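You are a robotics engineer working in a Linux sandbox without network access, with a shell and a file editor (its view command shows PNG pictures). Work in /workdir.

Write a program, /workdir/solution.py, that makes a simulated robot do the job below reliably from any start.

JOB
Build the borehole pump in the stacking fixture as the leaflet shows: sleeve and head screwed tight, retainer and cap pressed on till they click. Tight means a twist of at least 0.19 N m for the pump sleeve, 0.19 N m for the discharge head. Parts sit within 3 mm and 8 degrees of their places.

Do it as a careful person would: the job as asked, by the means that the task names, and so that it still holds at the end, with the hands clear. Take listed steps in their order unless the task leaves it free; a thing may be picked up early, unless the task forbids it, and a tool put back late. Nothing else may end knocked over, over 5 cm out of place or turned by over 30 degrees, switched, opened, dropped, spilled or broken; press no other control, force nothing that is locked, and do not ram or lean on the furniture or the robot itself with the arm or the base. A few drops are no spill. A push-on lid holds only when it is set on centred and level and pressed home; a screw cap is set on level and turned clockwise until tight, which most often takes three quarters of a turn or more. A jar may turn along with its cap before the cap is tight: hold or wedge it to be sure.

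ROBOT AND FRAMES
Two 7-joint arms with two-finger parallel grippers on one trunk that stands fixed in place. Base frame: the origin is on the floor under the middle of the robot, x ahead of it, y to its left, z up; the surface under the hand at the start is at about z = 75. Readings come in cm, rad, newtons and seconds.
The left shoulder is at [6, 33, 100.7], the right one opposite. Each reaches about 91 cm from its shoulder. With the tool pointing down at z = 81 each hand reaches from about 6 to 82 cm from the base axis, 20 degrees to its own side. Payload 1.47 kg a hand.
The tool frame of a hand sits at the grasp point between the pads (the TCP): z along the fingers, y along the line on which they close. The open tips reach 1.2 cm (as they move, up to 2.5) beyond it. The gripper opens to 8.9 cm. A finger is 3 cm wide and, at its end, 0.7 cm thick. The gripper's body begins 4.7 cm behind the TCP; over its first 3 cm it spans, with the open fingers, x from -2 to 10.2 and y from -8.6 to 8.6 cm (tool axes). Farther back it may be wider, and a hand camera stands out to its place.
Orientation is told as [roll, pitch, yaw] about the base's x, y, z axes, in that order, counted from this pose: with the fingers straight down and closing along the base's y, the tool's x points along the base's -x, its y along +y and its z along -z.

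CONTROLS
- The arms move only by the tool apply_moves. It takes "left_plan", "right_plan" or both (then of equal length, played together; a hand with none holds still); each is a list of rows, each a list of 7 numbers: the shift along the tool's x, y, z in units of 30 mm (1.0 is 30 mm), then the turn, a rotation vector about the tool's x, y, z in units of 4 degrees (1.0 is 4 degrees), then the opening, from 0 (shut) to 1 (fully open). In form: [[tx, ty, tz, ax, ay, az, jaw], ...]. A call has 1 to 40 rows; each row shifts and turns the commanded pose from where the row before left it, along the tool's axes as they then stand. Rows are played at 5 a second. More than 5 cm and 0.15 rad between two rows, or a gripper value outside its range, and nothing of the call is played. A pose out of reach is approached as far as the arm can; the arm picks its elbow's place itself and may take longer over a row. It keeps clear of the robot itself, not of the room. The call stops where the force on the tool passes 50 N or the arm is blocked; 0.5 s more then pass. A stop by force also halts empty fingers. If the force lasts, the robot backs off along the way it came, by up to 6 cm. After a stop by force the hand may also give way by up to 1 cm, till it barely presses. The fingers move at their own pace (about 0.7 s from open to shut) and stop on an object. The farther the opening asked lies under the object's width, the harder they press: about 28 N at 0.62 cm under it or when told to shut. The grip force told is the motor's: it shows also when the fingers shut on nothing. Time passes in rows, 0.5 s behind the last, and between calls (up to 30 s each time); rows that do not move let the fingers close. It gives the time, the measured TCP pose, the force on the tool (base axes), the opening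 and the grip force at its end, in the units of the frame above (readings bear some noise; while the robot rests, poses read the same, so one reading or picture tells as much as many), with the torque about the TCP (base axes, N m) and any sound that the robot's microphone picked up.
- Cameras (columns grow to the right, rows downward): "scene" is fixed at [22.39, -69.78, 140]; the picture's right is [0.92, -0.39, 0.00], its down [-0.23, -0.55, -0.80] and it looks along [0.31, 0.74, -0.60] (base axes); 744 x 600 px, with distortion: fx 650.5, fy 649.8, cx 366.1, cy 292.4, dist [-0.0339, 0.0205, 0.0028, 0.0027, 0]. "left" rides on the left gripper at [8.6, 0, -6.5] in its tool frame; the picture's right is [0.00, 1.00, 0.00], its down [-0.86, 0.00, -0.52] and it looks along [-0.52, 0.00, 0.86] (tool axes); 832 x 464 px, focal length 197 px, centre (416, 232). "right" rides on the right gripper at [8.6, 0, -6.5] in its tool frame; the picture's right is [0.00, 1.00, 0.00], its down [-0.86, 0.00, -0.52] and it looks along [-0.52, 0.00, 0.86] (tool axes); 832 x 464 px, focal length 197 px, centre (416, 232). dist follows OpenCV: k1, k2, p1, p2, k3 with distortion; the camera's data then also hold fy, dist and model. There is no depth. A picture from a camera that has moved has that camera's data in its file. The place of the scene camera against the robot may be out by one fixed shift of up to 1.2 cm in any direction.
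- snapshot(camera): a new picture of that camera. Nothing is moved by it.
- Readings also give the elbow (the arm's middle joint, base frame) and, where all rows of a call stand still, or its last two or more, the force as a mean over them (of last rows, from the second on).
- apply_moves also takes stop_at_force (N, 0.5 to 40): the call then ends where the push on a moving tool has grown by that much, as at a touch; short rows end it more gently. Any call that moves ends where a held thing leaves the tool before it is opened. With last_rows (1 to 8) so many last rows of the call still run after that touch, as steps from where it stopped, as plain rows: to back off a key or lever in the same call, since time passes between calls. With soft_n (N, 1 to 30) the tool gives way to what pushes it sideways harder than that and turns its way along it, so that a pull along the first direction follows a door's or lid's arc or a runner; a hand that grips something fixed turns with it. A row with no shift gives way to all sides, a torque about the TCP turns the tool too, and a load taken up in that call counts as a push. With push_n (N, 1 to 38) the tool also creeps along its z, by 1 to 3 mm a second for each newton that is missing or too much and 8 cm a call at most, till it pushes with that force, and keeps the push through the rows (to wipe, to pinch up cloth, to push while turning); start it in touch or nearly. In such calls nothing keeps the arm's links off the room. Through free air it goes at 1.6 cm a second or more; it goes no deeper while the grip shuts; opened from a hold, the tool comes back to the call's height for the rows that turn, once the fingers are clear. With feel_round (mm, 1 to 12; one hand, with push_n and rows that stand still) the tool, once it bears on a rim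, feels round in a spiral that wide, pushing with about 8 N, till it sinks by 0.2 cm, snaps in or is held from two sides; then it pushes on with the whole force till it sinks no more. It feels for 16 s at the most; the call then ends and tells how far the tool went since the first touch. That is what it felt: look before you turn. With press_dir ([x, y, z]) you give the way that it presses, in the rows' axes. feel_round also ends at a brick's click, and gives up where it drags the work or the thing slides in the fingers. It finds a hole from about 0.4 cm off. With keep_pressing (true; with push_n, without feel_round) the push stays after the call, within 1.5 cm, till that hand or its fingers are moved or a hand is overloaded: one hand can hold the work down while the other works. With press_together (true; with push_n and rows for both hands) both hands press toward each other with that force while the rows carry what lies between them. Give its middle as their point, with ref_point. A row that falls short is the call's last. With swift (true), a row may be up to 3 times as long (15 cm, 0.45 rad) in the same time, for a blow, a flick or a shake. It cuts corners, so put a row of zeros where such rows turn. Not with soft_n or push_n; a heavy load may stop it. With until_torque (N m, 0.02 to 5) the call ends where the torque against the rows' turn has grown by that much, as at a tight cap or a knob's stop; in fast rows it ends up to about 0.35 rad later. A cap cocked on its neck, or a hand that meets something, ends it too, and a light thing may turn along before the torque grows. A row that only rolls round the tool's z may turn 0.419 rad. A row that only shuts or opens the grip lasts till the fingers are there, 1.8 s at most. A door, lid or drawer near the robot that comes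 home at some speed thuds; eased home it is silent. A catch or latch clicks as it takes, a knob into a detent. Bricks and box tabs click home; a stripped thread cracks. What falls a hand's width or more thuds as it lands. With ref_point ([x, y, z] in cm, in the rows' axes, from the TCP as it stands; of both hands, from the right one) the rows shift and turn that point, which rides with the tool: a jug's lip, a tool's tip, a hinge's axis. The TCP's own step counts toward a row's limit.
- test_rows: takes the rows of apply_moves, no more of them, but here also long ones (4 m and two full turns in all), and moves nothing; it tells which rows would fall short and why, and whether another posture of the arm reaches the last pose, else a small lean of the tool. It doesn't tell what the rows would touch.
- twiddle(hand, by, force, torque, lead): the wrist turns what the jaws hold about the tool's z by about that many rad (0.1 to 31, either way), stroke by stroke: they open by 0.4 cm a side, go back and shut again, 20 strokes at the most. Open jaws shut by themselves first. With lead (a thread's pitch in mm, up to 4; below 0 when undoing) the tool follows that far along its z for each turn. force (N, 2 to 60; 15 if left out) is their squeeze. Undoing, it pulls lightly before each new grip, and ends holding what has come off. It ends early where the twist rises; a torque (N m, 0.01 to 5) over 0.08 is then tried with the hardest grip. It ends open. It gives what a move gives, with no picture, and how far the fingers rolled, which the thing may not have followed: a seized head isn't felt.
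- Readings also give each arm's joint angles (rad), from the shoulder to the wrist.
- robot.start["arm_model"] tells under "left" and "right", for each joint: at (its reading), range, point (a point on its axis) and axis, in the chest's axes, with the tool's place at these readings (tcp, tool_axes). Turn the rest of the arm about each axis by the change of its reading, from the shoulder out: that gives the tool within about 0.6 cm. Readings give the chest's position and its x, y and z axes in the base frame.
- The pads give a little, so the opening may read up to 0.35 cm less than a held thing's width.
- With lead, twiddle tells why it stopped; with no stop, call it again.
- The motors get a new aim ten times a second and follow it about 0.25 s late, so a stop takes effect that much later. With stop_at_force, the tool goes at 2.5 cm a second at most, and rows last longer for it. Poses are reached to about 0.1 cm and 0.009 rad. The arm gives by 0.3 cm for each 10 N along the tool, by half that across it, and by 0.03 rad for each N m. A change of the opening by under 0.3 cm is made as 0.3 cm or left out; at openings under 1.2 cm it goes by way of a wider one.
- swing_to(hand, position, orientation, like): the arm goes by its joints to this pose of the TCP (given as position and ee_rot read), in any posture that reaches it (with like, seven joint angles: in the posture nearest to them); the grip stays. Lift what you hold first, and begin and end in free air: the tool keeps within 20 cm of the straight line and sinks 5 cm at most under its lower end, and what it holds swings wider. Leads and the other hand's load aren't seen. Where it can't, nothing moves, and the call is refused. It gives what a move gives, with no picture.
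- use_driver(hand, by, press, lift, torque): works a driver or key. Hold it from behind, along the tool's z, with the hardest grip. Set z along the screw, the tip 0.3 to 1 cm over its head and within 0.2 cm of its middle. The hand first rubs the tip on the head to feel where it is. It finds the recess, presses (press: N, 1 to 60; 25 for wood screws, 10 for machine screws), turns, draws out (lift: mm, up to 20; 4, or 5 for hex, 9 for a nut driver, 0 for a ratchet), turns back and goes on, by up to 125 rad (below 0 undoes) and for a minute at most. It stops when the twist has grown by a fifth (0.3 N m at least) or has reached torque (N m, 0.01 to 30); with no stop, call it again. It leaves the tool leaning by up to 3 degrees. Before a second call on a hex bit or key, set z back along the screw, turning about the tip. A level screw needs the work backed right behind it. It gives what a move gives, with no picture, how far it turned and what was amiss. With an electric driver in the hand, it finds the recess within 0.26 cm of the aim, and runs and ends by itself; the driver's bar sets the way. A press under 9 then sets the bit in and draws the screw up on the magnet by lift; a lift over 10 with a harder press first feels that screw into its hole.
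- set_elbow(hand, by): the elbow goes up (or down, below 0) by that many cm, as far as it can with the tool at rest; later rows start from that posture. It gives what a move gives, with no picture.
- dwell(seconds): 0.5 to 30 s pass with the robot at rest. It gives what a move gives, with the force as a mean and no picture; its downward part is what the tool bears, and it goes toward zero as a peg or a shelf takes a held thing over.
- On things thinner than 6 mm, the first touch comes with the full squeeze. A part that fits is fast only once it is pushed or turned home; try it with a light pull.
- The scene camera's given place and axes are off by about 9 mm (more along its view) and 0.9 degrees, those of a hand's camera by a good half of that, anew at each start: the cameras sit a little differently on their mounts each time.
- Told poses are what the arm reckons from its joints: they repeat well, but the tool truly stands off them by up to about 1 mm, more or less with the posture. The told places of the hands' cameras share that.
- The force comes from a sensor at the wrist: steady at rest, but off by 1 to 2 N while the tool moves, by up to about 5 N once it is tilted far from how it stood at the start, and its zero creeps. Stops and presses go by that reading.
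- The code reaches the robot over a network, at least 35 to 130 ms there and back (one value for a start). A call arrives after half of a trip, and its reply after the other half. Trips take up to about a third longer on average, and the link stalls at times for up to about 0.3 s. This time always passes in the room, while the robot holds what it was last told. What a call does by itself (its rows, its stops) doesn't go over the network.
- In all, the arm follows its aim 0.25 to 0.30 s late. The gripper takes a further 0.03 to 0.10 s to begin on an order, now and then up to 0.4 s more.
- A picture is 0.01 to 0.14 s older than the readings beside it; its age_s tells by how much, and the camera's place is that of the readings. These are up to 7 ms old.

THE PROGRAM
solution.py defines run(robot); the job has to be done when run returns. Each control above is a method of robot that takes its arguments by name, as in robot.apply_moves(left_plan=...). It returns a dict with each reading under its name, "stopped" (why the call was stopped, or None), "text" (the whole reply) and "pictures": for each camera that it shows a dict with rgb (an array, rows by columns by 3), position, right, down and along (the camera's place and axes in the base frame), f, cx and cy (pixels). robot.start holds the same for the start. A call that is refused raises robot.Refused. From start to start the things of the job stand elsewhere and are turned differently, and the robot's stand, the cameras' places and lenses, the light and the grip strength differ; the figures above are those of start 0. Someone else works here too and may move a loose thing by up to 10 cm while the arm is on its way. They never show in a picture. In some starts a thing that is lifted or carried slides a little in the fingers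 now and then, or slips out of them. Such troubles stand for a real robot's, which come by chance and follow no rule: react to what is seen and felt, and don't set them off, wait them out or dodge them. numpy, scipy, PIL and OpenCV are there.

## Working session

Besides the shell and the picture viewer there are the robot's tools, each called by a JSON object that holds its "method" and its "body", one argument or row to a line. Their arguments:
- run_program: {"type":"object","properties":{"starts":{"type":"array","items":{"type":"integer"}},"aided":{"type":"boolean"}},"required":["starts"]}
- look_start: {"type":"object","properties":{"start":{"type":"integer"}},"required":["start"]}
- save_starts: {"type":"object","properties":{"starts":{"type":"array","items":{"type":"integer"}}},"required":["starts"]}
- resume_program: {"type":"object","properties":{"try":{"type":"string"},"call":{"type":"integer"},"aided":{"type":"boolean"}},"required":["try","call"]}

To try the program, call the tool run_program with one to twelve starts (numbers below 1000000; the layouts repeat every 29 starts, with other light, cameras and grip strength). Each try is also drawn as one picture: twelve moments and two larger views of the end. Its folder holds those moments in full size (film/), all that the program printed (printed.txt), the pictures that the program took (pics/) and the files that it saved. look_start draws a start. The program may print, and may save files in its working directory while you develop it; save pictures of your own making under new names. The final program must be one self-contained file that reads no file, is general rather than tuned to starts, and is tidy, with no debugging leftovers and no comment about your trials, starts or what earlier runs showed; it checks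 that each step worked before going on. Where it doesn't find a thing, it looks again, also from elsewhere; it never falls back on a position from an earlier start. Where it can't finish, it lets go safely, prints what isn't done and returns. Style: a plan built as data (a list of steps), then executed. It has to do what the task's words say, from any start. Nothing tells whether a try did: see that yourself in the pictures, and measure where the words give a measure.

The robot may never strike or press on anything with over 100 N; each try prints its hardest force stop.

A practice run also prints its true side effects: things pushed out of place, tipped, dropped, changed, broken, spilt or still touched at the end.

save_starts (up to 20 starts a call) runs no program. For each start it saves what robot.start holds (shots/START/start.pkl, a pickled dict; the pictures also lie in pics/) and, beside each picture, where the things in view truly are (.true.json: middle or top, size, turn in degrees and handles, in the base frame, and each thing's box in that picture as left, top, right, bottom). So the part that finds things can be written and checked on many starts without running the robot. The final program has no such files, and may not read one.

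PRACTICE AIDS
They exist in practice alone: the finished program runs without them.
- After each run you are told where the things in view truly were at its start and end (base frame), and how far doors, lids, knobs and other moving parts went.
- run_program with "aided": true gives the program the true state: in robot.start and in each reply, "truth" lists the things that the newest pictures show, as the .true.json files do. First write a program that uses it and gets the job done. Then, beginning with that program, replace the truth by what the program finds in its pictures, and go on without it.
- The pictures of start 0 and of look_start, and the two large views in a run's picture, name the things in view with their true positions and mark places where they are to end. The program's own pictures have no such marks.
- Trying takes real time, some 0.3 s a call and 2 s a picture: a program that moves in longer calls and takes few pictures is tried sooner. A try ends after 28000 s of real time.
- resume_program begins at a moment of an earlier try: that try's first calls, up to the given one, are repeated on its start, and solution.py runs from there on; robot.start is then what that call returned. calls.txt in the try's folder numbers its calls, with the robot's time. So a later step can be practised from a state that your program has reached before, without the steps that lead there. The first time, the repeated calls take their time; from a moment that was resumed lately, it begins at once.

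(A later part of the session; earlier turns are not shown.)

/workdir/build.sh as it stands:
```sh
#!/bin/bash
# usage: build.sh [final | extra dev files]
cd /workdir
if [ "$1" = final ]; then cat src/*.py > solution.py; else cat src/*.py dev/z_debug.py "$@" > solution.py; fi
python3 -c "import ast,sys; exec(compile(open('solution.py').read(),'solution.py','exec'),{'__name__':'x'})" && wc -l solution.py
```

View /workdir/view/ends026.png

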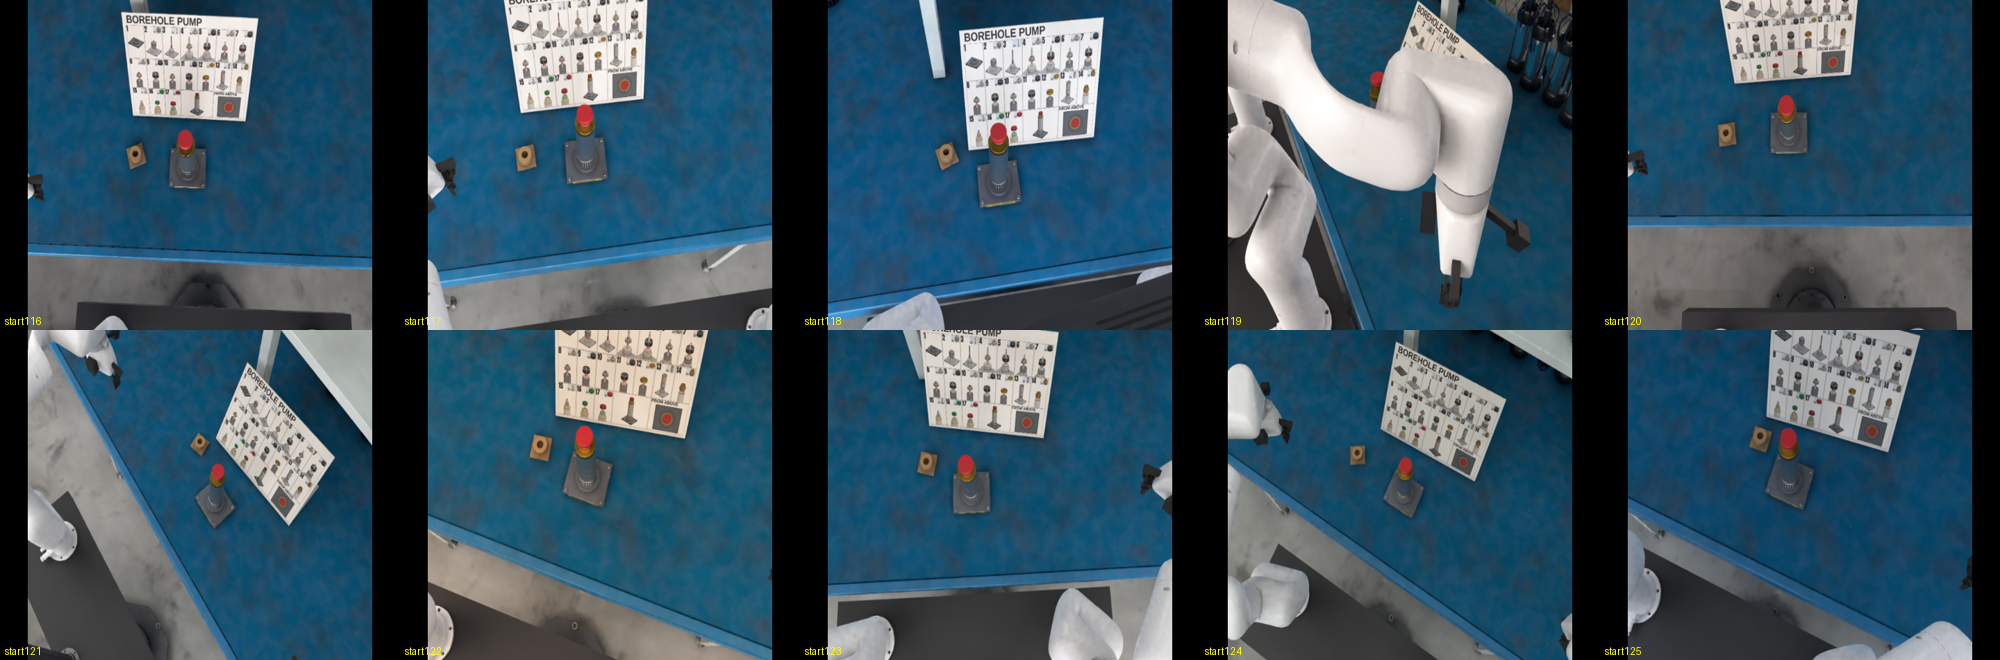

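{"method": "run_program", "body": {
  "starts": [126,127,128,129,130,131,132,133,134,135],
  "aided": false
}}

```text
start 126: the program ran to its end; ended at 780 s after 371 calls; force stops 0; side effects: none; picture: runs/027_start126/film.png
truly, at the start (base frame, cm): intake housing middle [34.4, 32.2, 77.8], turned 156.0 degrees; pump shaft middle [47.5, 28.3, 82.5], turned -130.0 degrees; stage impeller middle [24.3, 31.1, 76.2], turned 22.0 degrees; stage diffuser middle [48.8, -31.4, 76.2], turned -156.0 degrees; stage impeller middle [21.8, 50.7, 76.2], turned -98.0 degrees; stage diffuser middle [40.5, 2.0, 76.2], turned -59.0 degrees; stage impeller middle [30.2, 41.0, 76.2], turned 80.0 degrees; stage diffuser middle [31.3, 22.6, 76.2], turned -2.0 degrees; stage impeller middle [42.4, 61.6, 76.2], turned 25.0 degrees; stage diffuser middle [30.3, -19.2, 76.2], turned 56.0 degrees; top bearing middle [45.1, 47.1, 75.8], turned 116.0 degrees; valve poppet middle [27.8, 11.8, 76.8], turned -104.0 degrees; pump sleeve middle [26.4, -4.6, 77.7], turned -71.0 degrees; discharge head middle [40.9, -16.1, 77.5], turned 90.0 degrees; valve retainer middle [52.0, 0.7, 75.9], turned -107.0 degrees; outlet cap middle [49.3, -16.3, 75.6], turned -20.0 degrees
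truly, at the end (base frame, cm): intake housing middle [43.0, 15.0, 78.8], turned -90.0 degrees; stage diffuser middle [43.1, 15.1, 85.2], turned -36.0 degrees; stage diffuser middle [43.1, 15.1, 87.6], turned -43.0 degrees; stage diffuser middle [43.0, 15.1, 82.8], turned -122.0 degrees; stage diffuser middle [43.0, 15.0, 90.0], turned 176.0 degrees; top bearing middle [43.0, 15.1, 92.0], turned 71.0 degrees; valve poppet middle [27.8, 11.8, 76.8], turned -104.0 degrees; pump sleeve middle [33.7, 35.1, 81.7], turned -15.0 degrees; discharge head middle [40.9, -16.2, 77.5], turned 90.0 degrees; valve retainer middle [52.0, 0.7, 75.9], turned -107.0 degrees; outlet cap middle [49.3, -16.3, 75.6], turned -20.0 degrees; shaft block middle [47.4, 28.2, 76.2], turned -130.0 degrees
Stopped: the sleeve cannot be taken hold of. Not fitted: sleeve, head, poppet, retainer, cap.

start 127: the program ran to its end; ended at 883 s after 381 calls; force stops 0; side effects: none; picture: runs/027_start127/film.png
truly, at the start (base frame, cm): intake housing middle [47.3, -10.2, 77.8], turned -179.0 degrees; pump shaft middle [51.5, 14.2, 82.5], turned -100.0 degrees; stage impeller middle [28.1, 19.5, 76.2], turned 7.0 degrees; stage diffuser middle [43.4, -29.7, 76.2], turned -14.0 degrees; stage impeller middle [70.5, 29.9, 76.2], turned 3.0 degrees; stage diffuser middle [29.1, -6.8, 76.2], turned -87.0 degrees; stage impeller middle [46.7, 33.3, 76.2], turned 59.0 degrees; stage diffuser middle [53.3, -18.5, 76.2], turned 34.0 degrees; stage impeller middle [40.2, 25.5, 76.2], turned 7.0 degrees; stage diffuser middle [42.0, -39.1, 76.2], turned 171.0 degrees; top bearing middle [47.4, 24.3, 75.8], turned -161.0 degrees; valve poppet middle [58.7, -26.3, 76.8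], turned -100.0 degrees; pump sleeve middle [33.9, -17.3, 77.7], turned 27.0 degrees; discharge head middle [57.1, 5.8, 77.5], turned 83.0 degrees; valve retainer middle [52.4, -39.2, 75.9], turned 57.0 degrees; outlet cap middle [30.7, -30.5, 75.6], turned -40.0 degrees
truly, at the end (base frame, cm): intake housing middle [48.0, 0.0, 78.8], turned -149.0 degrees; valve poppet middle [48.1, 0.0, 96.5], turned -56.0 degrees; pump sleeve middle [48.0, 0.0, 87.3], turned -79.0 degrees; discharge head middle [48.0, 0.0, 95.0], turned 97.0 degrees; valve retainer middle [48.0, 0.0, 97.8], turned 118.0 degrees; outlet cap middle [48.0, 0.0, 98.4], turned -55.0 degrees
Setback: the housing is not where it was seen.
The pump is built.

start 128: the program ran to its end; ended at 956 s after 440 calls; force stops 0; side effects: none; picture: runs/027_start128/film.png
truly, at the start (base frame, cm): intake housing middle [64.1, 28.8, 77.8], turned 59.0 degrees; pump shaft middle [68.1, 12.1, 82.5], turned -91.0 degrees; stage impeller middle [53.4, 27.0, 76.2], turned 61.0 degrees; stage diffuser middle [50.0, -47.7, 76.2], turned -84.0 degrees; stage impeller middle [49.9, 2.8, 76.2], turned -131.0 degrees; stage diffuser middle [40.9, -5.6, 76.2], turned 150.0 degrees; stage impeller middle [40.4, 17.6, 76.2], turned 66.0 degrees; stage diffuser middle [49.5, -26.7, 76.2], turned 93.0 degrees; stage impeller middle [52.3, 39.7, 76.2], turned 159.0 degrees; stage diffuser middle [62.1, -11.8, 76.2], turned -26.0 degrees; top bearing middle [52.1, 12.9, 75.8], turned 90.0 degrees; valve poppet middle [52.1, -35.9, 76.8], turned 108.0 degrees; pump sleeve middle [49.0, -15.9, 77.7], turned 171.0 degrees; discharge head middle [75.8, -36.1, 77.5], turned -29.0 degrees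; valve retainer middle [64.1, -39.9, 75.9], turned 128.0 degrees; outlet cap middle [60.2, -26.3, 75.6], turned -78.0 degrees
truly, at the end (base frame, cm): intake housing middle [58.0, 0.0, 78.8], turned 30.0 degrees; pump shaft middle [58.0, 0.0, 85.9], turned -132.0 degrees; stage impeller middle [58.0, 0.1, 90.0], turned 48.0 degrees; stage diffuser middle [58.1, 0.0, 85.2], turned -38.0 degrees; stage diffuser middle [58.1, 0.0, 82.8], turned -119.0 degrees; stage diffuser middle [58.0, 0.0, 87.6], turned 93.0 degrees; stage diffuser middle [58.0, 0.0, 90.0], turned -40.0 degrees; top bearing middle [58.1, 0.0, 92.0], turned 91.0 degrees; valve poppet middle [58.0, 0.1, 96.5], turned 135.0 degrees; pump sleeve middle [58.0, 0.0, 87.3], turned 31.0 degrees; discharge head middle [58.0, 0.0, 95.0], turned 1.0 degrees; outlet cap middle [58.0, 0.0, 98.4], turned -48.0 degrees
The pump is built.

start 129: the program ran to its end; ended at 975 s after 414 calls; force stops 0; side effects: none; picture: runs/027_start129/film.png
truly, at the start (base frame, cm): intake housing middle [46.6, 9.4, 77.8], turned 27.0 degrees; pump shaft middle [67.0, 24.8, 82.5], turned -113.0 degrees; stage impeller middle [70.4, 37.9, 76.2], turned -56.0 degrees; stage diffuser middle [63.9, -18.1, 76.2], turned 108.0 degrees; stage impeller middle [54.9, 27.3, 76.2], turned 61.0 degrees; stage diffuser middle [49.8, -4.5, 76.2], turned 75.0 degrees; stage impeller middle [41.1, 23.6, 76.2], turned -19.0 degrees; stage diffuser middle [47.2, -28.2, 76.2], turned 83.0 degrees; stage impeller middle [55.5, 37.9, 76.2], turned -79.0 degrees; stage diffuser middle [39.1, -16.2, 76.2], turned 128.0 degrees; top bearing middle [37.4, 38.4, 75.8], turned -95.0 degrees; valve poppet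 middle [80.3, -22.7, 76.8], turned -37.0 degrees; pump sleeve middle [55.3, -19.6, 77.7], turned -91.0 degrees; discharge head middle [64.4, -8.9, 77.5], turned -165.0 degrees; valve retainer middle [66.4, -35.1, 75.9], turned 44.0 degrees; outlet cap middle [68.7, -0.5, 75.6], turned -12.0 degrees
truly, at the end (base frame, cm): intake housing middle [58.0, 5.0, 78.8], turned 31.0 degrees; pump shaft middle [58.0, 5.0, 85.9], turned -148.0 degrees; stage diffuser middle [58.0, 5.1, 90.0], turned 113.0 degrees; stage impeller middle [58.0, 5.0, 90.0], turned 32.0 degrees; stage diffuser middle [58.0, 5.0, 85.2], turned 2.0 degrees; stage diffuser middle [58.0, 5.1, 82.8], turned 116.0 degrees; stage diffuser middle [58.0, 5.1, 87.6], turned 130.0 degrees; top bearing middle [58.0, 5.1, 92.0], turned -139.0 degrees; pump sleeve middle [58.0, 5.0, 87.3], turned 83.0 degrees; discharge head middle [58.0, 5.0, 95.0], turned -163.0 degrees; outlet cap middle [58.0, 5.0, 98.4], turned -11.0 degrees
Setback: the impeller slipped out of the fingers.
Setback: the sleeve slipped out of the fingers.
The pump is built.

start 130: the program ran to its end; ended at 870 s after 387 calls; force stops 0; side effects: none; picture: runs/027_start130/film.png
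truly, at the start (base frame, cm): intake housing middle [56.4, 42.6, 77.8], turned 22.0 degrees; pump shaft middle [47.7, 20.8, 82.5], turned -65.0 degrees; stage impeller middle [34.8, 27.4, 76.2], turned 152.0 degrees; stage diffuser middle [32.2, 2.5, 76.2], turned 51.0 degrees; stage impeller middle [41.7, 42.7, 76.2], turned 21.0 degrees; stage diffuser middle [47.4, -33.6, 76.2], turned 102.0 degrees; stage impeller middle [50.0, 51.2, 76.2], turned -157.0 degrees; stage diffuser middle [35.9, -8.6, 76.2], turned -89.0 degrees; stage impeller middle [33.8, 12.0, 76.2], turned -171.0 degrees; stage diffuser middle [41.2, 9.4, 76.2], turned -122.0 degrees; top bearing middle [52.1, 31.3, 75.8], turned 39.0 degrees; valve poppet middle [46.1, -2.9, 76.8], turned -71.0 degrees; pump sleeve middle [56.8, -13.4, 77.7], turned 91.0 degrees; discharge head middle [56.5, -3.3, 77.5], turned -172.0 degrees; valve retainer middle [49.8, -16.8, 75.9], turned 43.0 degrees; outlet cap middle [61.6, -29.5, 75.6], turned 153.0 degrees
truly, at the end (base frame, cm): intake housing middle [53.0, 10.0, 78.8], turned -29.0 degrees; pump shaft middle [53.0, 10.0, 85.9], turned -89.0 degrees; stage impeller middle [53.0, 10.0, 90.0], turned 32.0 degrees; stage diffuser middle [53.0, 10.0, 85.2], turned -24.0 degrees; stage diffuser middle [53.0, 10.1, 90.0], turned 149.0 degrees; stage diffuser middle [53.1, 10.1, 82.8], turned -88.0 degrees; stage diffuser middle [53.0, 10.1, 87.6], turned -121.0 degrees; top bearing middle [53.0, 10.0, 92.0], turned 9.0 degrees; valve poppet middle [53.1, 10.0, 96.5], turned -56.0 degrees; pump sleeve middle [53.0, 10.0, 87.3], turned 42.0 degrees; discharge head middle [53.0, 10.0, 95.0], turned -153.0 degrees; valve retainer middle [53.0, 10.0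, 97.8], turned 73.0 degrees; outlet cap middle [53.0, 10.0, 98.4], turned -162.0 degrees; shaft block middle [47.7, 20.8, 76.2], turned -65.0 degrees
The pump is built.

start 131: the program ran to its end; ended at 2681 s after 1890 calls; force stops 0; side effects: none; picture: runs/027_start131/film.png
truly, at the start (base frame, cm): intake housing middle [43.0, 33.7, 77.8], turned 140.0 degrees; pump shaft middle [39.9, 19.2, 82.5], turned -103.0 degrees; stage impeller middle [32.3, 21.6, 76.2], turned 175.0 degrees; stage diffuser middle [25.7, 5.0, 76.2], turned 180.0 degrees; stage impeller middle [24.8, 41.8, 76.2], turned 97.0 degrees; stage diffuser middle [27.9, -26.7, 76.2], turned -9.0 degrees; stage impeller middle [27.0, 11.9, 76.2], turned 174.0 degrees; stage diffuser middle [24.0, -17.8, 76.2], turned 71.0 degrees; stage impeller middle [33.5, 8.3, 76.2], turned 59.0 degrees; stage diffuser middle [44.4, -12.3, 76.2], turned 158.0 degrees; top bearing middle [28.5, 28.5, 75.8], turned 175.0 degrees; valve poppet middle [21.7, -30.3, 76.8], turned -165.0 degrees; pump sleeve middle [28.8, -6.8, 77.7], turned -115.0 degrees; discharge head middle [29.7, -37.0, 77.5], turned 64.0 degrees; valve retainer middle [42.2, -24.3, 75.9], turned 142.0 degrees; outlet cap middle [50.5, -38.7, 75.6], turned -65.0 degrees
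truly, at the end (base frame, cm): intake housing middle [43.0, 0.0, 78.8], turned 90.0 degrees; valve poppet middle [42.7, -0.1, 96.5], turned -137.0 degrees; pump sleeve middle [43.0, 0.0, 87.3], turned 39.0 degrees; discharge head middle [43.0, 0.0, 95.0], turned -34.0 degrees; valve retainer middle [36.1, -18.1, 75.9], turned -137.0 degrees; outlet cap middle [50.5, -38.7, 75.6], turned -65.0 degrees; shaft block middle [39.9, 19.2, 76.2], turned -103.0 degrees
Setback: the retainer does not come to rest on its seat.
Setback: the retainer does not come to rest on its seat.
Setback: the retainer does not come to rest on its seat.
Setback: the retainer does not come to rest on its seat.
Setback: the retainer does not come to rest on its seat.
Setback: the retainer does not come to rest on its seat.
Setback: the retainer does not come to rest on its seat.
Setback: the retainer does not come to rest on its seat.
Setback: the retainer does not come to rest on its seat.
Setback: the retainer does not come to rest on its seat.
Setback: the retainer does not come to rest on its seat.
Setback: the retainer does not come to rest on its seat.
Stopped: the retainer could not be fitted. Not fitted: retainer, cap.

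start 132: the program ran to its end; ended at 627 s after 306 calls; force stops 0; side effects: none; picture: runs/027_start132/film.png
truly, at the start (base frame, cm): intake housing middle [27.2, 27.2, 77.8], turned -88.0 degrees; pump shaft middle [48.2, 16.4, 82.5], turned -128.0 degrees; stage impeller middle [53.7, 30.5, 76.2], turned -168.0 degrees; stage diffuser middle [52.5, -33.8, 76.2], turned 8.0 degrees; stage impeller middle [39.6, 16.4, 76.2], turned 78.0 degrees; stage diffuser middle [50.1, -16.9, 76.2], turned 6.0 degrees; stage impeller middle [30.2, -5.1, 76.2], turned 163.0 degrees; stage diffuser middle [45.6, -25.4, 76.2], turned 55.0 degrees; stage impeller middle [37.9, 44.6, 76.2], turned -178.0 degrees; stage diffuser middle [33.6, -23.8, 76.2], turned -141.0 degrees; top bearing middle [35.4, 27.7, 75.8], turned -135.0 degrees; valve poppet middle [40.2, -46.8, 76.8], turned 177.0 degrees; pump sleeve middle [30.4, 5.4, 77.7], turned -29.0 degrees; discharge head middle [33.2, -41.9, 77.5], turned -151.0 degrees; valve retainer middle [37.6, -11.9, 75.9], turned -155.0 degrees; outlet cap middle [29.3, -12.2, 75.6], turned 145.0 degrees
truly, at the end (base frame, cm): intake housing middle [43.0, 0.0, 78.8], turned -150.0 degrees; pump shaft middle [43.0, 0.0, 85.9], turned -165.0 degrees; stage diffuser middle [43.1, 0.1, 82.8], turned 52.0 degrees; stage diffuser middle [43.1, 0.1, 85.2], turned 96.0 degrees; stage diffuser middle [43.1, 0.0, 87.6], turned 84.0 degrees; stage impeller middle [43.0, 0.1, 90.0], turned 135.0 degrees; stage diffuser middle [33.6, -23.8, 76.2], turned -142.0 degrees; top bearing middle [35.4, 27.7, 75.8], turned -135.0 degrees; valve poppet middle [40.2, -46.8, 76.8], turned 177.0 degrees; pump sleeve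 middle [27.8, -32.2, 77.7], turned -37.0 degrees; discharge head middle [33.2, -41.9, 77.5], turned -151.0 degrees; valve retainer middle [37.6, -11.9, 75.9], turned -155.0 degrees; outlet cap middle [29.3, -12.2, 75.6], turned 145.0 degrees
Stopped: the diffuser is not to be seen. Not fitted: diffuser, bearing, sleeve, head, poppet, retainer, cap.

start 133: the program ran to its end; ended at 897 s after 384 calls; force stops 0; side effects: none; picture: runs/027_start133/film.png
truly, at the start (base frame, cm): intake housing middle [35.9, 22.5, 77.8], turned -94.0 degrees; pump shaft middle [65.5, 29.1, 82.5], turned -100.0 degrees; stage impeller middle [40.9, 30.2, 76.2], turned -105.0 degrees; stage diffuser middle [54.3, 24.1, 76.2], turned -125.0 degrees; stage impeller middle [39.1, 5.0, 76.2], turned 135.0 degrees; stage diffuser middle [59.3, -3.1, 76.2], turned 122.0 degrees; stage impeller middle [55.3, 55.0, 76.2], turned -107.0 degrees; stage diffuser middle [48.8, -10.5, 76.2], turned 165.0 degrees; stage impeller middle [61.8, 40.4, 76.2], turned 85.0 degrees; stage diffuser middle [50.2, -1.1, 76.2], turned -68.0 degrees; top bearing middle [77.6, 39.1, 75.8], turned 83.0 degrees; valve poppet middle [43.0, -24.0, 76.8], turned 101.0 degrees; pump sleeve middle [67.7, 16.6, 77.7], turned -84.0 degrees; discharge head middle [45.2, 19.5, 77.5], turned 40.0 degrees; valve retainer middle [64.7, -20.9, 75.9], turned -108.0 degrees; outlet cap middle [40.8, -13.9, 75.6], turned 90.0 degrees
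truly, at the end (base frame, cm): intake housing middle [58.0, 10.0, 78.8], turned -89.0 degrees; valve poppet middle [58.0, 10.0, 96.5], turned 173.0 degrees; pump sleeve middle [58.0, 10.0, 87.3], turned 60.0 degrees; discharge head middle [58.0, 10.0, 95.0], turned 27.0 degrees; valve retainer middle [58.0, 10.0, 97.8], turned -77.0 degrees; outlet cap middle [58.0, 10.0, 98.4], turned 119.0 degrees; shaft block middle [65.5, 29.1, 76.2], turned -100.0 degrees
The pump is built.

start 134: the program ran to its end; ended at 932 s after 423 calls; force stops 0; side effects: none; picture: runs/027_start134/film.png
truly, at the start (base frame, cm): intake housing middle [36.7, 33.8, 77.8], turned 47.0 degrees; pump shaft middle [55.0, 14.9, 82.5], turned -90.0 degrees; stage impeller middle [39.1, 20.6, 76.2], turned 56.0 degrees; stage diffuser middle [42.4, -16.3, 76.2], turned 133.0 degrees; stage impeller middle [48.9, 38.9, 76.2], turned -36.0 degrees; stage diffuser middle [59.1, -35.4, 76.2], turned 162.0 degrees; stage impeller middle [30.8, 24.6, 76.2], turned -168.0 degrees; stage diffuser middle [28.8, 6.4, 76.2], turned 154.0 degrees; stage impeller middle [46.3, 14.9, 76.2], turned 117.0 degrees; stage diffuser middle [30.2, -30.9, 76.2], turned -44.0 degrees; top bearing middle [56.2, 28.3, 75.8], turned -60.0 degrees; valve poppet middle [29.0, -10.7, 76.8], turned -91.0 degrees; pump sleeve middle [41.9, -41.3, 77.7], turned -90.0 degrees; discharge head middle [49.4, -24.3, 77.5], turned 7.0 degrees; valve retainer middle [49.6, -13.5, 75.9], turned -79.0 degrees; outlet cap middle [37.9, 6.9, 75.6], turned -155.0 degrees
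truly, at the end (base frame, cm): intake housing middle [48.0, 0.0, 78.8], turned 32.0 degrees; valve poppet middle [48.0, 0.0, 96.5], turned -96.0 degrees; pump sleeve middle [48.0, 0.0, 87.3], turned 168.0 degrees; discharge head middle [48.0, 0.0, 95.0], turned 45.0 degrees; valve retainer middle [48.0, 0.0, 97.8], turned -63.0 degrees; outlet cap middle [48.0, 0.0, 98.4], turned -140.0 degrees
The pump is built.

start 135: the program ran to its end; ended at 879 s after 406 calls; force stops 0; side effects: none; picture: runs/027_start135/film.png
truly, at the start (base frame, cm): intake housing middle [42.7, 37.2, 77.8], turned 133.0 degrees; pump shaft middle [64.0, 17.8, 82.5], turned -74.0 degrees; stage impeller middle [49.0, 28.6, 76.2], turned 122.0 degrees; stage diffuser middle [45.1, 0.8, 76.2], turned 40.0 degrees; stage impeller middle [44.9, 16.5, 76.2], turned 177.0 degrees; stage diffuser middle [61.7, -7.9, 76.2], turned -78.0 degrees; stage impeller middle [43.8, 9.3, 76.2], turned 37.0 degrees; stage diffuser middle [59.3, -33.1, 76.2], turned -79.0 degrees; stage impeller middle [57.1, 34.3, 76.2], turned 143.0 degrees; stage diffuser middle [54.0, -24.0, 76.2], turned -81.0 degrees; top bearing middle [71.0, 33.3, 75.8], turned 101.0 degrees; valve poppet middle [43.8, -18.2, 76.8], turned -4.0 degrees; pump sleeve middle [73.4, -22.7, 77.7], turned 151.0 degrees; discharge head middle [48.1, -34.5, 77.5], turned -9.0 degrees; valve retainer middle [46.7, -6.9, 75.9], turned -47.0 degrees; outlet cap middle [38.3, -32.8, 75.6], turned -161.0 degrees
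truly, at the end (base frame, cm): intake housing middle [58.0, 5.0, 78.8], turned 91.0 degrees; pump shaft middle [58.0, 5.0, 85.9], turned -86.0 degrees; stage diffuser middle [57.9, 5.0, 82.8], turned 57.0 degrees; stage impeller middle [58.0, 5.0, 90.0], turned 154.0 degrees; stage diffuser middle [57.9, 5.0, 90.0], turned -78.0 degrees; stage diffuser middle [57.9, 5.0, 87.6], turned -48.0 degrees; stage diffuser middle [58.0, 5.0, 85.2], turned -50.0 degrees; top bearing middle [58.0, 5.0, 92.0], turned 71.0 degrees; valve poppet middle [58.0, 5.0, 96.5], turned 16.0 degrees; pump sleeve middle [58.0, 5.0, 87.3], turned 72.0 degrees; discharge head middle [58.0, 5.0, 95.0], turned 28.0 degrees; valve retainer middle [58.0, 5.0, 97.8], turned -47.0 degrees; outlet cap middle [58.0, 5.0, 98.4], turned -131.0 degrees
The pump is built.
```

View /workdir/runs/027_start126/film.png

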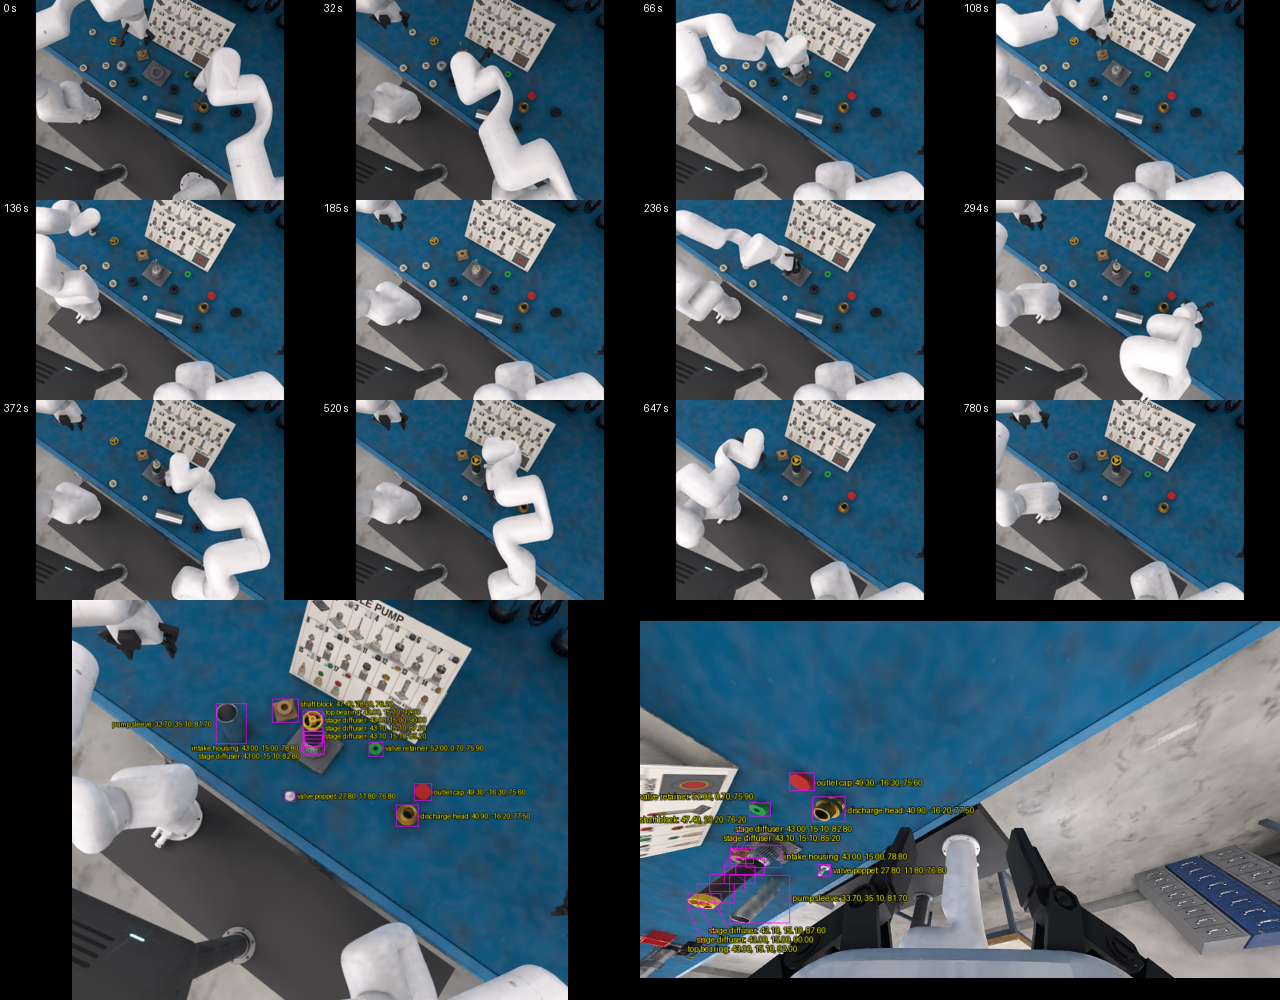

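```bash
cd /workdir; cat dev/z_debug.py; cat dev/load.py; cat dev/fake.py; ls runs/027_start126/pics | tail -8
```

```text
# ================================================================ development only
import pickle as _pickle, time as _time, traceback as _traceback
_LOG = []
_REPLIES = []
_NOW = [0, 0.0]


def _r(v, n=2):
    return np.round(np.asarray(v, float), n).tolist()


def _log(*a):
    _LOG.append("[%d %.0fs] " % tuple(_NOW) + " ".join(str(x) for x in a))


class _Robot:
    def __init__(self, robot):
        self._robot, self.start, self.Refused = robot, robot.start, robot.Refused
        self._keep("start", {}, robot.start)

    def _keep(self, name, kw, reply):
        r = dict(reply)
        r["pictures"] = {c: {k: v for k, v in p.items() if k != "rgb"} for c, p in (reply.get("pictures") or {}).items()}
        _REPLIES.append((name, kw, r))

    def __getattr__(self, name):
        def call(**kw):
            _NOW[0] += 1
            try:
                reply = getattr(self._robot, name)(**kw)
            except self.Refused as e:
                _log("REFUSED", name, e)
                _REPLIES.append((name, kw, str(e)))
                raise
            _NOW[1] = reply.get("time_s", _NOW[1])
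            self._keep(name, kw, reply)
            extra = [l for l in reply["text"].split("\n") if l and not l.startswith(("left_", "right_", "chest", "time_s", "truth")) and "joints allow" not in l and "stops so far" not in l]
            extra = [l.split("; the commanded")[0].replace("the force on the tool changed by as much as was asked", "touch") for l in extra]
            if name != "snapshot" and (reply.get("stopped") or extra):
                h = kw.get("hand") or ("left" if "left_plan" in kw else "right")
                _log("  <%s>" % name, " | ".join(extra)[:330], "F", reply.get(h + "_force"), "T", reply.get(h + "_torque"))
            return reply
        return call


def _trace(owner, name, show):
    inner = getattr(owner, name) if not isinstance(owner, dict) else owner[name]

    def wrapped(*a, **k):
        out = inner(*a, **k)
        try:
            text = show(out, *a, **k)
            if text:
                _log(text)
        except Exception as e:
            _log("trace error", name, repr(e))
        return out
    if isinstance(owner, dict):
        owner[name] = wrapped
    else:
        setattr(owner, name, wrapped)


def _tilt(rot):
    return _r(np.degrees(rot[:2, 2]), 1)


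_note = Hand.note


def _noted(self, reply):
    self.force = np.array(reply.get(self.name + "_mean force") or reply[self.name + "_force"], float)
    return _note(self, reply)


Hand.note = _noted
_trace(globals(), "fit", lambda o, b, v, s, reach=6, *a, **k: not _QUIET and "    fit %s r%s sup %.2f at %s d %s tilt %s" % (
    b.kind, reach, o[1], _r(o[0].pos), _r(o[0].pos - b.pos), _tilt(o[0].rot)))
_trace(globals(), "calibrate", lambda o, m, f, v: "calib n%d %s fixture %s yaw %.3f sup %.2f" % (
    len(v), _r(m, 3), _r(o[0].pos), rotvec_of(o[0].rot)[2], o[1]))
_trace(globals(), "foot_angle", lambda o, b, v: "    foot_angle %.1f n%d" % (np.degrees(o), len(v)))
_trace(globals(), "bore_angle", lambda o, *a: "    bore_angle %.1f" % np.degrees(o))
_show = lambda p: "%s %s tilt %.0f yaw %.0f" % (p.kind, _r(p.spot, 1), np.degrees(p.tilt), np.degrees(p.yaw))
_trace(Bench, "search", lambda o, s, v, kinds, *a, **k: kinds and "search %s -> %s" % (
    kinds if len(kinds) < 5 else len(kinds), [(p.kind, _r(p.middle[:2], 1)) for p in s.loose if p.kind in kinds]))
_trace(Bench, "suspects", lambda o, *a: "suspects %s" % [_show(p) for p in o[:4]])
_trace(Bench, "examine", lambda o, s, p, v: "examine n%d %s sup %.2f" % (len(v), _show(o[0]), o[1]))
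_trace(Bench, "forget", lambda o, s, p, dropped=False: "forget %s dropped %s" % (_show(p), dropped))
_trace(Handler, "choose", lambda o, s, ps, *a: ps and not _QUIET and "choose " + ("None" if o is None else "%s %s spin %.0f lean %.2f lower %.1f" % (
    o[0].name, _show(o[1]), np.degrees(o[2][0]), *o[2][1:])))
_trace(Handler, "close", lambda o, s, h, p: "  closed gap %.2f joints %s" % (h.gap, _r(h.joints, 1)))
_trace(Handler, "set_down", lambda o, s, h, *a: "SET DOWN %s" % _show(s.bench.loose[-1]))
_trace(Hand, "move", lambda o, h, *a, **k: k.get("stop_at_force") == 5 and h.load and "  bench touch at %.2f %s" % (h.held().spot[2] - 75, bool(o)))
_trace(Builder, "sight_mouth", lambda o, s, h, st, *a: "  mouth-axis %s joints %s" % (_r(o - s.base(h, st)), _r(h.joints, 1)))
_trace(Builder, "lower", lambda o, s, h, *a: "  lowered to %.2f off axis %s F %s gap %.2f" % (
    o, _r((h.held().pos - s.base(h, h.errand))[:2]), _r(h.force, 1), h.gap))
_trace(Builder, "height_of_load", lambda o, *a: "  height %.2f" % o)
_trace(Builder, "prove_sleeve", lambda o, s, *a: "TRIAL proved %s tilt %s" % (s.bench.sleeve_proved, [round(p.tilt, 1) for p in s.bench.parts("sleeve")]))
_trace(Builder, "find_on_seat", lambda o, *a: "on seat: %s" % (o and _show(o)))
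_trace(Builder, "recover", lambda o, *a: "recover -> %s" % o)
_trace(Hand, "press", lambda o, h, f: "  pressed %d at %s F %s" % (f, _r(h.at), _r(h.force, 1)))
_trace(Builder, "carry_out", lambda o, s, step: "BUILT %s" % step.kind)
_QUIET = []


def _hush(owner, name):
    inner = getattr(owner, name)

    def wrapped(*a, **k):
        _QUIET.append(1)
        try:
            return inner(*a, **k)
        finally:
            _QUIET.pop()
    setattr(owner, name, wrapped)


for _n in ("search", "suspects", "examine"):
    _hush(Bench, _n)
_hush(Builder, "find_on_seat")
_hush(Handler, "handy")
_run, _print = run, print


def print(*a):
    _log("PRINT", *a)
    if a[0].startswith("Stopped"):
        _log(_traceback.format_exc())
    _print(*a)


def run(robot):
    t0 = _time.process_time()
    try:
        _run(_Robot(robot))
    except Exception:
        _log(_traceback.format_exc())
        _print(_traceback.format_exc()[-600:])
    _log("cpu %.0f s, peak %.0f MB" % (_time.process_time() - t0, __import__("resource").getrusage(0).ru_maxrss / 1024))
    open("log.txt", "w").write("\n".join(_LOG) + "\n")
    _pickle.dump(_REPLIES, open("replies.pkl", "wb"))
import sys,time,pickle,glob,json; sys.path.insert(0,'dev')
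exec(''.join(open(f).read() for f in sorted(glob.glob('/workdir/src/*.py'))))
np.set_printoptions(precision=3,suppress=True,linewidth=160)
def crop(v,P,w=70,s=3,draw=None):
    u,vv=v.project(P); M=np.array([[-s,0,s*(u+w)],[0,-s,s*(vv+w)]],float)
    im=cv2.warpAffine(v.rgb[:,:,::-1].astype(np.uint8),M,(int(2*w*s),int(2*w*s)),flags=cv2.INTER_CUBIC)
    for pts,col in (draw or []):
        for q in np.asarray(pts).reshape(-1,2)@M[:,:2].T+M[:,2]: cv2.circle(im,(int(round(q[0]*16)),int(round(q[1]*16))),14,col,-1,cv2.LINE_AA,4)
    return im
def sheet(ims,n,name='view/a.png'):
    ims=list(ims)
    while len(ims)%n: ims.append(np.zeros_like(ims[0]))
    cv2.imwrite(name,np.vstack([np.hstack(ims[i:i+n]) for i in range(0,len(ims),n)]))
def load(path):
    D=pickle.load(open(path,'rb')); M={'left':np.zeros(6),'right':np.zeros(6)}
    for o in D['out']: o['v']=View(o['pic'],o['pos'],o['rot'],o['gap'],M[o['hand']])
    D['M']=M
    return D
def true_pos(o,kind):
    c=[t for t in o['truth'] if t['name'].endswith(kind)]
    if not c: return None
    t=min(c,key=lambda t:np.linalg.norm(np.array(t['centre'][:2])-o['pos'][:2]))
    return np.array(t['centre'][:2]+[75.]),np.radians(t['yaw'])
def overlay(v,b,w=70,s=3,blockers=(),at=None):
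    g=Sighting(v,b,blockers)
    px=v.project(b.pos+g.local@b.rot.T)
    return crop(v,b.pos+b.rot[:,2]*1.5 if at is None else at,w,s,[(px,(0,0,255)),(g.found[g.weights>0.3],(0,255,0))])
def calib(D):
    D['fix']={}
    for h in ('left','right'):
        vs=[o['v'] for o in D['out'] if o['tag']=='fixture' and o['hand']==h]
        b,q=calibrate(D['M'][h],Body(SHAPES['fixture'],D['F']),vs); D['fix'][h]=b
        print(h,len(vs),D['M'][h],b.pos,rotvec_of(b.rot),round(q,2))
import re,os
class Run:
        s.path='/workdir/runs/'+path; s.R=pickle.load(open(s.path+'/replies.pkl','rb')); s.M={'left':np.zeros(6),'right':np.zeros(6)}; s.axis={}
        s.log=open(s.path+'/log.txt').read().split('\n')
        for l in s.log:
            m=re.match(r'\[(\d+) .*calib n\d+ (\[.*?\]) fixture (\[.*?\])',l)
            if m:
                n=int(m[1]); h=[r for r in s.R[:n+1] if r[0]=='snapshot'][-1][1]['camera']; s.M[h][:]=eval(m[2]); s.axis[h]=np.array(eval(m[3]))
    def shots(s): return [i for i,r in enumerate(s.R) if r[0]=='snapshot']
    def view(s,n,h=None):
        name,kw,r=s.R[n]; h=h or kw['camera']; pic=dict(r['pictures'][h])
        k=sum(1 for q in s.R[1:n+1] if not isinstance(q[2],str))
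        fs=sorted(glob.glob(s.path+'/pics/*_%s.png'%h)); idx=[i for i,q in enumerate(s.R) if not isinstance(q[2],str) and h in q[2]['pictures']].index(n)
        pic['rgb']=cv2.imread(fs[idx])[:,:,::-1]
        truth=r.get('truth'); r=[q[2] for q in s.R[:n+1] if not isinstance(q[2],str) and h+'_position' in q[2]][-1]
        v=View(pic,np.array(r[h+'_position']),Rotation.from_euler('xyz',r[h+'_ee_rot']).as_matrix()@TOOL_DOWN,r[h+'_finger_gap'],s.M[h]); v.truth=truth; v.hand=h
        return v
# kinematic stand-in for the robot: checks planning code without the simulator
exec(open('/workdir/dev/load.py').read())
FIX=pickle.load(open('/workdir/dev/fix.pkl','rb'))
def truth(s):
    T={}
    for f in glob.glob(f'/workdir/shots/{s}/pics/*.true.json'):
        for t in json.load(open(f))['things']: T[(t['name'],tuple(t['centre']))]=t
    return list(T.values())
def parts_of(things,s=0):
    out=[]
    for t in things:
        k=t['name'].split()[-1]; c=np.array(t['centre'][:2]+[75.])
        if k not in KINDS or k in('block','fixture'): continue
        out.append(Part.resting(k,c,np.pi/2,np.radians(t['yaw']+90*(s%29 in(6,7,21)))) if k=='sleeve' else Part(k,c+0.6*UP*(k=='shaft')))
    return out
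class R0:
    Refused=Exception
    def __init__(s,start): s.start=start
def job_of(s):
    st=pickle.load(open(f'/workdir/shots/{s}/start.pkl','rb')); j=Builder(R0(st)); F,foot,yaw=FIX[s]
    j.bench=Bench(Leaflet(foot,yaw),Part('fixture',F))
    for p in parts_of(truth(s),s): j.bench.add(p)
    for h in j.hands:
        j.axis[h]=F
        pos=np.array([max(32.0,F[0]-16),h.chain.side*52.0,103]); h.pos=h.at=pos; h.rot=h.at_rot=attitude(h.chain.bearing(pos)+np.pi)
    return j
404_left.json
404_left.png
407_left.json
407_left.png
411_left.json
411_left.png
413_left.json
413_left.png
```

```bash
cd /workdir; ./build.sh; sed -n 290,380p runs/027_start126/calls.txt | awk '{printf "%s:%s:%s ", $1,$2,substr($4,1,4)}'; echo; ls runs/027_start131/pics | grep png | wc -l;  grep -n snapshot runs/027_start131/calls.txt | sed -n 75,125p | awk '{printf "%s:%s ", $1,$2}'; cat runs/027_start131/pics/$(ls runs/027_start131/pics | grep json | tail -1)
```

```text
2249 solution.py
290:600.7:appl 291:604.4:appl 292:604.5:snap 293:606.1:appl 294:608.2:appl 295:614.1:appl 296:614.2:snap 297:616.5:appl 298:619.3:appl 299:620.6:appl 300:622.6:appl 301:628.1:appl 302:628.2:snap 303:629.3:appl 304:632.7:appl 305:632.8:snap 306:634.9:appl 307:636.9:appl 308:637.0:snap 309:644.1:appl 310:644.2:snap 311:646.6:appl 312:649.2:appl 313:650.7:appl 314:652.5:appl 315:659.9:appl 316:660.0:snap 317:661.1:appl 318:664.6:appl 319:664.7:snap 320:666.8:appl 321:668.8:appl 322:668.9:snap 323:675.9:appl 324:676.0:snap 325:678.4:appl 326:680.9:appl 327:682.1:appl 328:684.0:appl 329:691.2:appl 330:691.3:snap 331:692.4:appl 332:695.8:appl 333:695.9:snap 334:697.5:appl 335:699.5:appl 336:699.6:snap 337:706.4:appl 338:706.5:snap 339:708.9:appl 340:711.4:appl 341:712.6:appl 342:714.5:appl 343:721.8:appl 344:721.9:snap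 345:723.1:appl 346:726.5:appl 347:726.6:snap 348:728.3:appl 349:730.4:appl 350:730.4:snap 351:737.5:appl 352:737.6:snap 353:739.7:appl 354:742.3:appl 355:743.5:appl 356:745.2:appl 357:752.5:appl 358:752.6:snap 359:753.8:appl 360:757.2:appl 361:757.3:snap 362:759.1:appl 363:761.1:appl 364:761.2:snap 365:768.3:appl 366:768.4:snap 367:770.9:appl 368:773.5:appl 369:774.7:appl 370:776.6:appl 371:779.7:appl 
186
318:318:619.2 324:324:630.8 327:327:635.2 330:330:639.0 332:332:642.7 342:342:743.4 345:345:746.6 349:349:753.0 358:358:852.1 361:361:855.4 365:365:862.6 369:369:868.7 376:376:877.9 378:378:882.1 381:381:886.2 385:385:892.5 391:391:899.1 414:414:926.7 440:440:957.1 468:468:989.5 499:499:1025.6 505:505:1033.7 508:508:1037.8 512:512:1043.8 518:518:1050.3 544:544:1080.3 571:571:1111.4 598:598:1142.6 626:626:1175.9 632:632:1184.3 635:635:1188.4 639:639:1194.8 644:644:1200.5 668:668:1229.0 693:693:1257.9 722:722:1291.2 749:749:1323.5 755:755:1331.5 758:758:1335.6 762:762:1341.4 767:767:1347.1 796:796:1380.1 824:824:1412.0 853:853:1445.0 882:882:1479.3 888:888:1487.6 891:891:1491.7 895:895:1497.8 901:901:1504.4 928:928:1535.5 955:955:1566.6 {"position": [49.54, 6.27, 107.94], "right": [0.7003, -0.7138, 0.0011], "down": [-0.6103, -0.5979, 0.5197], "along": [-0.3703, -0.3646, -0.8543], "f": 197.3, "cx": 416.0, "cy": 232.0, "age_s": 0.028}
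```

{"method": "run_program", "body": {
  "starts": [126,132],
  "aided": true
}}

```text
start 126: the program ran to its end; ended at 947 s after 393 calls; force stops 0; side effects: none; picture: runs/028_start126/film.png
truly, at the start (base frame, cm): intake housing middle [34.4, 32.2, 77.8], turned 156.0 degrees; pump shaft middle [47.5, 28.3, 82.5], turned -130.0 degrees; stage impeller middle [24.3, 31.1, 76.2], turned 22.0 degrees; stage diffuser middle [48.8, -31.4, 76.2], turned -156.0 degrees; stage impeller middle [21.8, 50.7, 76.2], turned -98.0 degrees; stage diffuser middle [40.5, 2.0, 76.2], turned -59.0 degrees; stage impeller middle [30.2, 41.0, 76.2], turned 80.0 degrees; stage diffuser middle [31.3, 22.6, 76.2], turned -2.0 degrees; stage impeller middle [42.4, 61.6, 76.2], turned 25.0 degrees; stage diffuser middle [30.3, -19.2, 76.2], turned 56.0 degrees; top bearing middle [45.1, 47.1, 75.8], turned 116.0 degrees; valve poppet middle [27.8, 11.8, 76.8], turned -104.0 degrees; pump sleeve middle [26.4, -4.6, 77.7], turned -71.0 degrees; discharge head middle [40.9, -16.1, 77.5], turned 90.0 degrees; valve retainer middle [52.0, 0.7, 75.9], turned -107.0 degrees; outlet cap middle [49.3, -16.3, 75.6], turned -20.0 degrees
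truly, at the end (base frame, cm): intake housing middle [43.0, 15.0, 78.8], turned -89.0 degrees; pump shaft middle [43.0, 15.0, 85.9], turned -150.0 degrees; stage diffuser middle [43.1, 15.0, 85.2], turned -110.0 degrees; stage diffuser middle [43.1, 15.0, 87.6], turned -54.0 degrees; stage diffuser middle [43.0, 15.1, 82.8], turned 44.0 degrees; stage diffuser middle [43.0, 15.0, 90.0], turned -167.0 degrees; top bearing middle [43.0, 15.0, 92.0], turned 72.0 degrees; valve poppet middle [43.0, 15.1, 96.5], turned -109.0 degrees; pump sleeve middle [43.0, 15.0, 87.3], turned 121.0 degrees; discharge head middle [43.0, 15.0, 95.0], turned 125.0 degrees; valve retainer middle [43.0, 15.0, 97.8], turned -93.0 degrees; outlet cap middle [43.0, 15.0, 98.4], turned 12.0 degrees; shaft block middle [47.4, 28.2, 76.2], turned -130.0 degrees
The pump is built.

start 132: the program ran to its end; ended at 934 s after 412 calls; force stops 0; side effects: none; picture: runs/028_start132/film.png
truly, at the start (base frame, cm): intake housing middle [27.2, 27.2, 77.8], turned -88.0 degrees; pump shaft middle [48.2, 16.4, 82.5], turned -128.0 degrees; stage impeller middle [53.7, 30.5, 76.2], turned -168.0 degrees; stage diffuser middle [52.5, -33.8, 76.2], turned 8.0 degrees; stage impeller middle [39.6, 16.4, 76.2], turned 78.0 degrees; stage diffuser middle [50.1, -16.9, 76.2], turned 6.0 degrees; stage impeller middle [30.2, -5.1, 76.2], turned 163.0 degrees; stage diffuser middle [45.6, -25.4, 76.2], turned 55.0 degrees; stage impeller middle [37.9, 44.6, 76.2], turned -178.0 degrees; stage diffuser middle [33.6, -23.8, 76.2], turned -141.0 degrees; top bearing middle [35.4, 27.7, 75.8], turned -135.0 degrees; valve poppet middle [40.2, -46.8, 76.8], turned 177.0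 degrees; pump sleeve middle [30.4, 5.4, 77.7], turned -29.0 degrees; discharge head middle [33.2, -41.9, 77.5], turned -151.0 degrees; valve retainer middle [37.6, -11.9, 75.9], turned -155.0 degrees; outlet cap middle [29.3, -12.2, 75.6], turned 145.0 degrees
truly, at the end (base frame, cm): intake housing middle [43.0, 0.0, 78.8], turned -150.0 degrees; pump shaft middle [43.0, 0.1, 85.9], turned -166.0 degrees; stage diffuser middle [43.1, 0.0, 90.0], turned -86.0 degrees; stage impeller middle [43.0, 0.0, 90.0], turned 133.0 degrees; top bearing middle [43.0, 0.1, 92.0], turned -91.0 degrees; pump sleeve middle [43.0, 0.0, 87.3], turned 53.0 degrees; discharge head middle [43.0, 0.0, 95.0], turned -61.0 degrees; valve retainer middle [43.0, 0.0, 97.8], turned -140.0 degrees; outlet cap middle [43.0, 0.0, 98.4], turned 148.0 degrees
Setback: the impeller has been moved.
Setback: the head slipped out of the fingers.
The pump is built.
```

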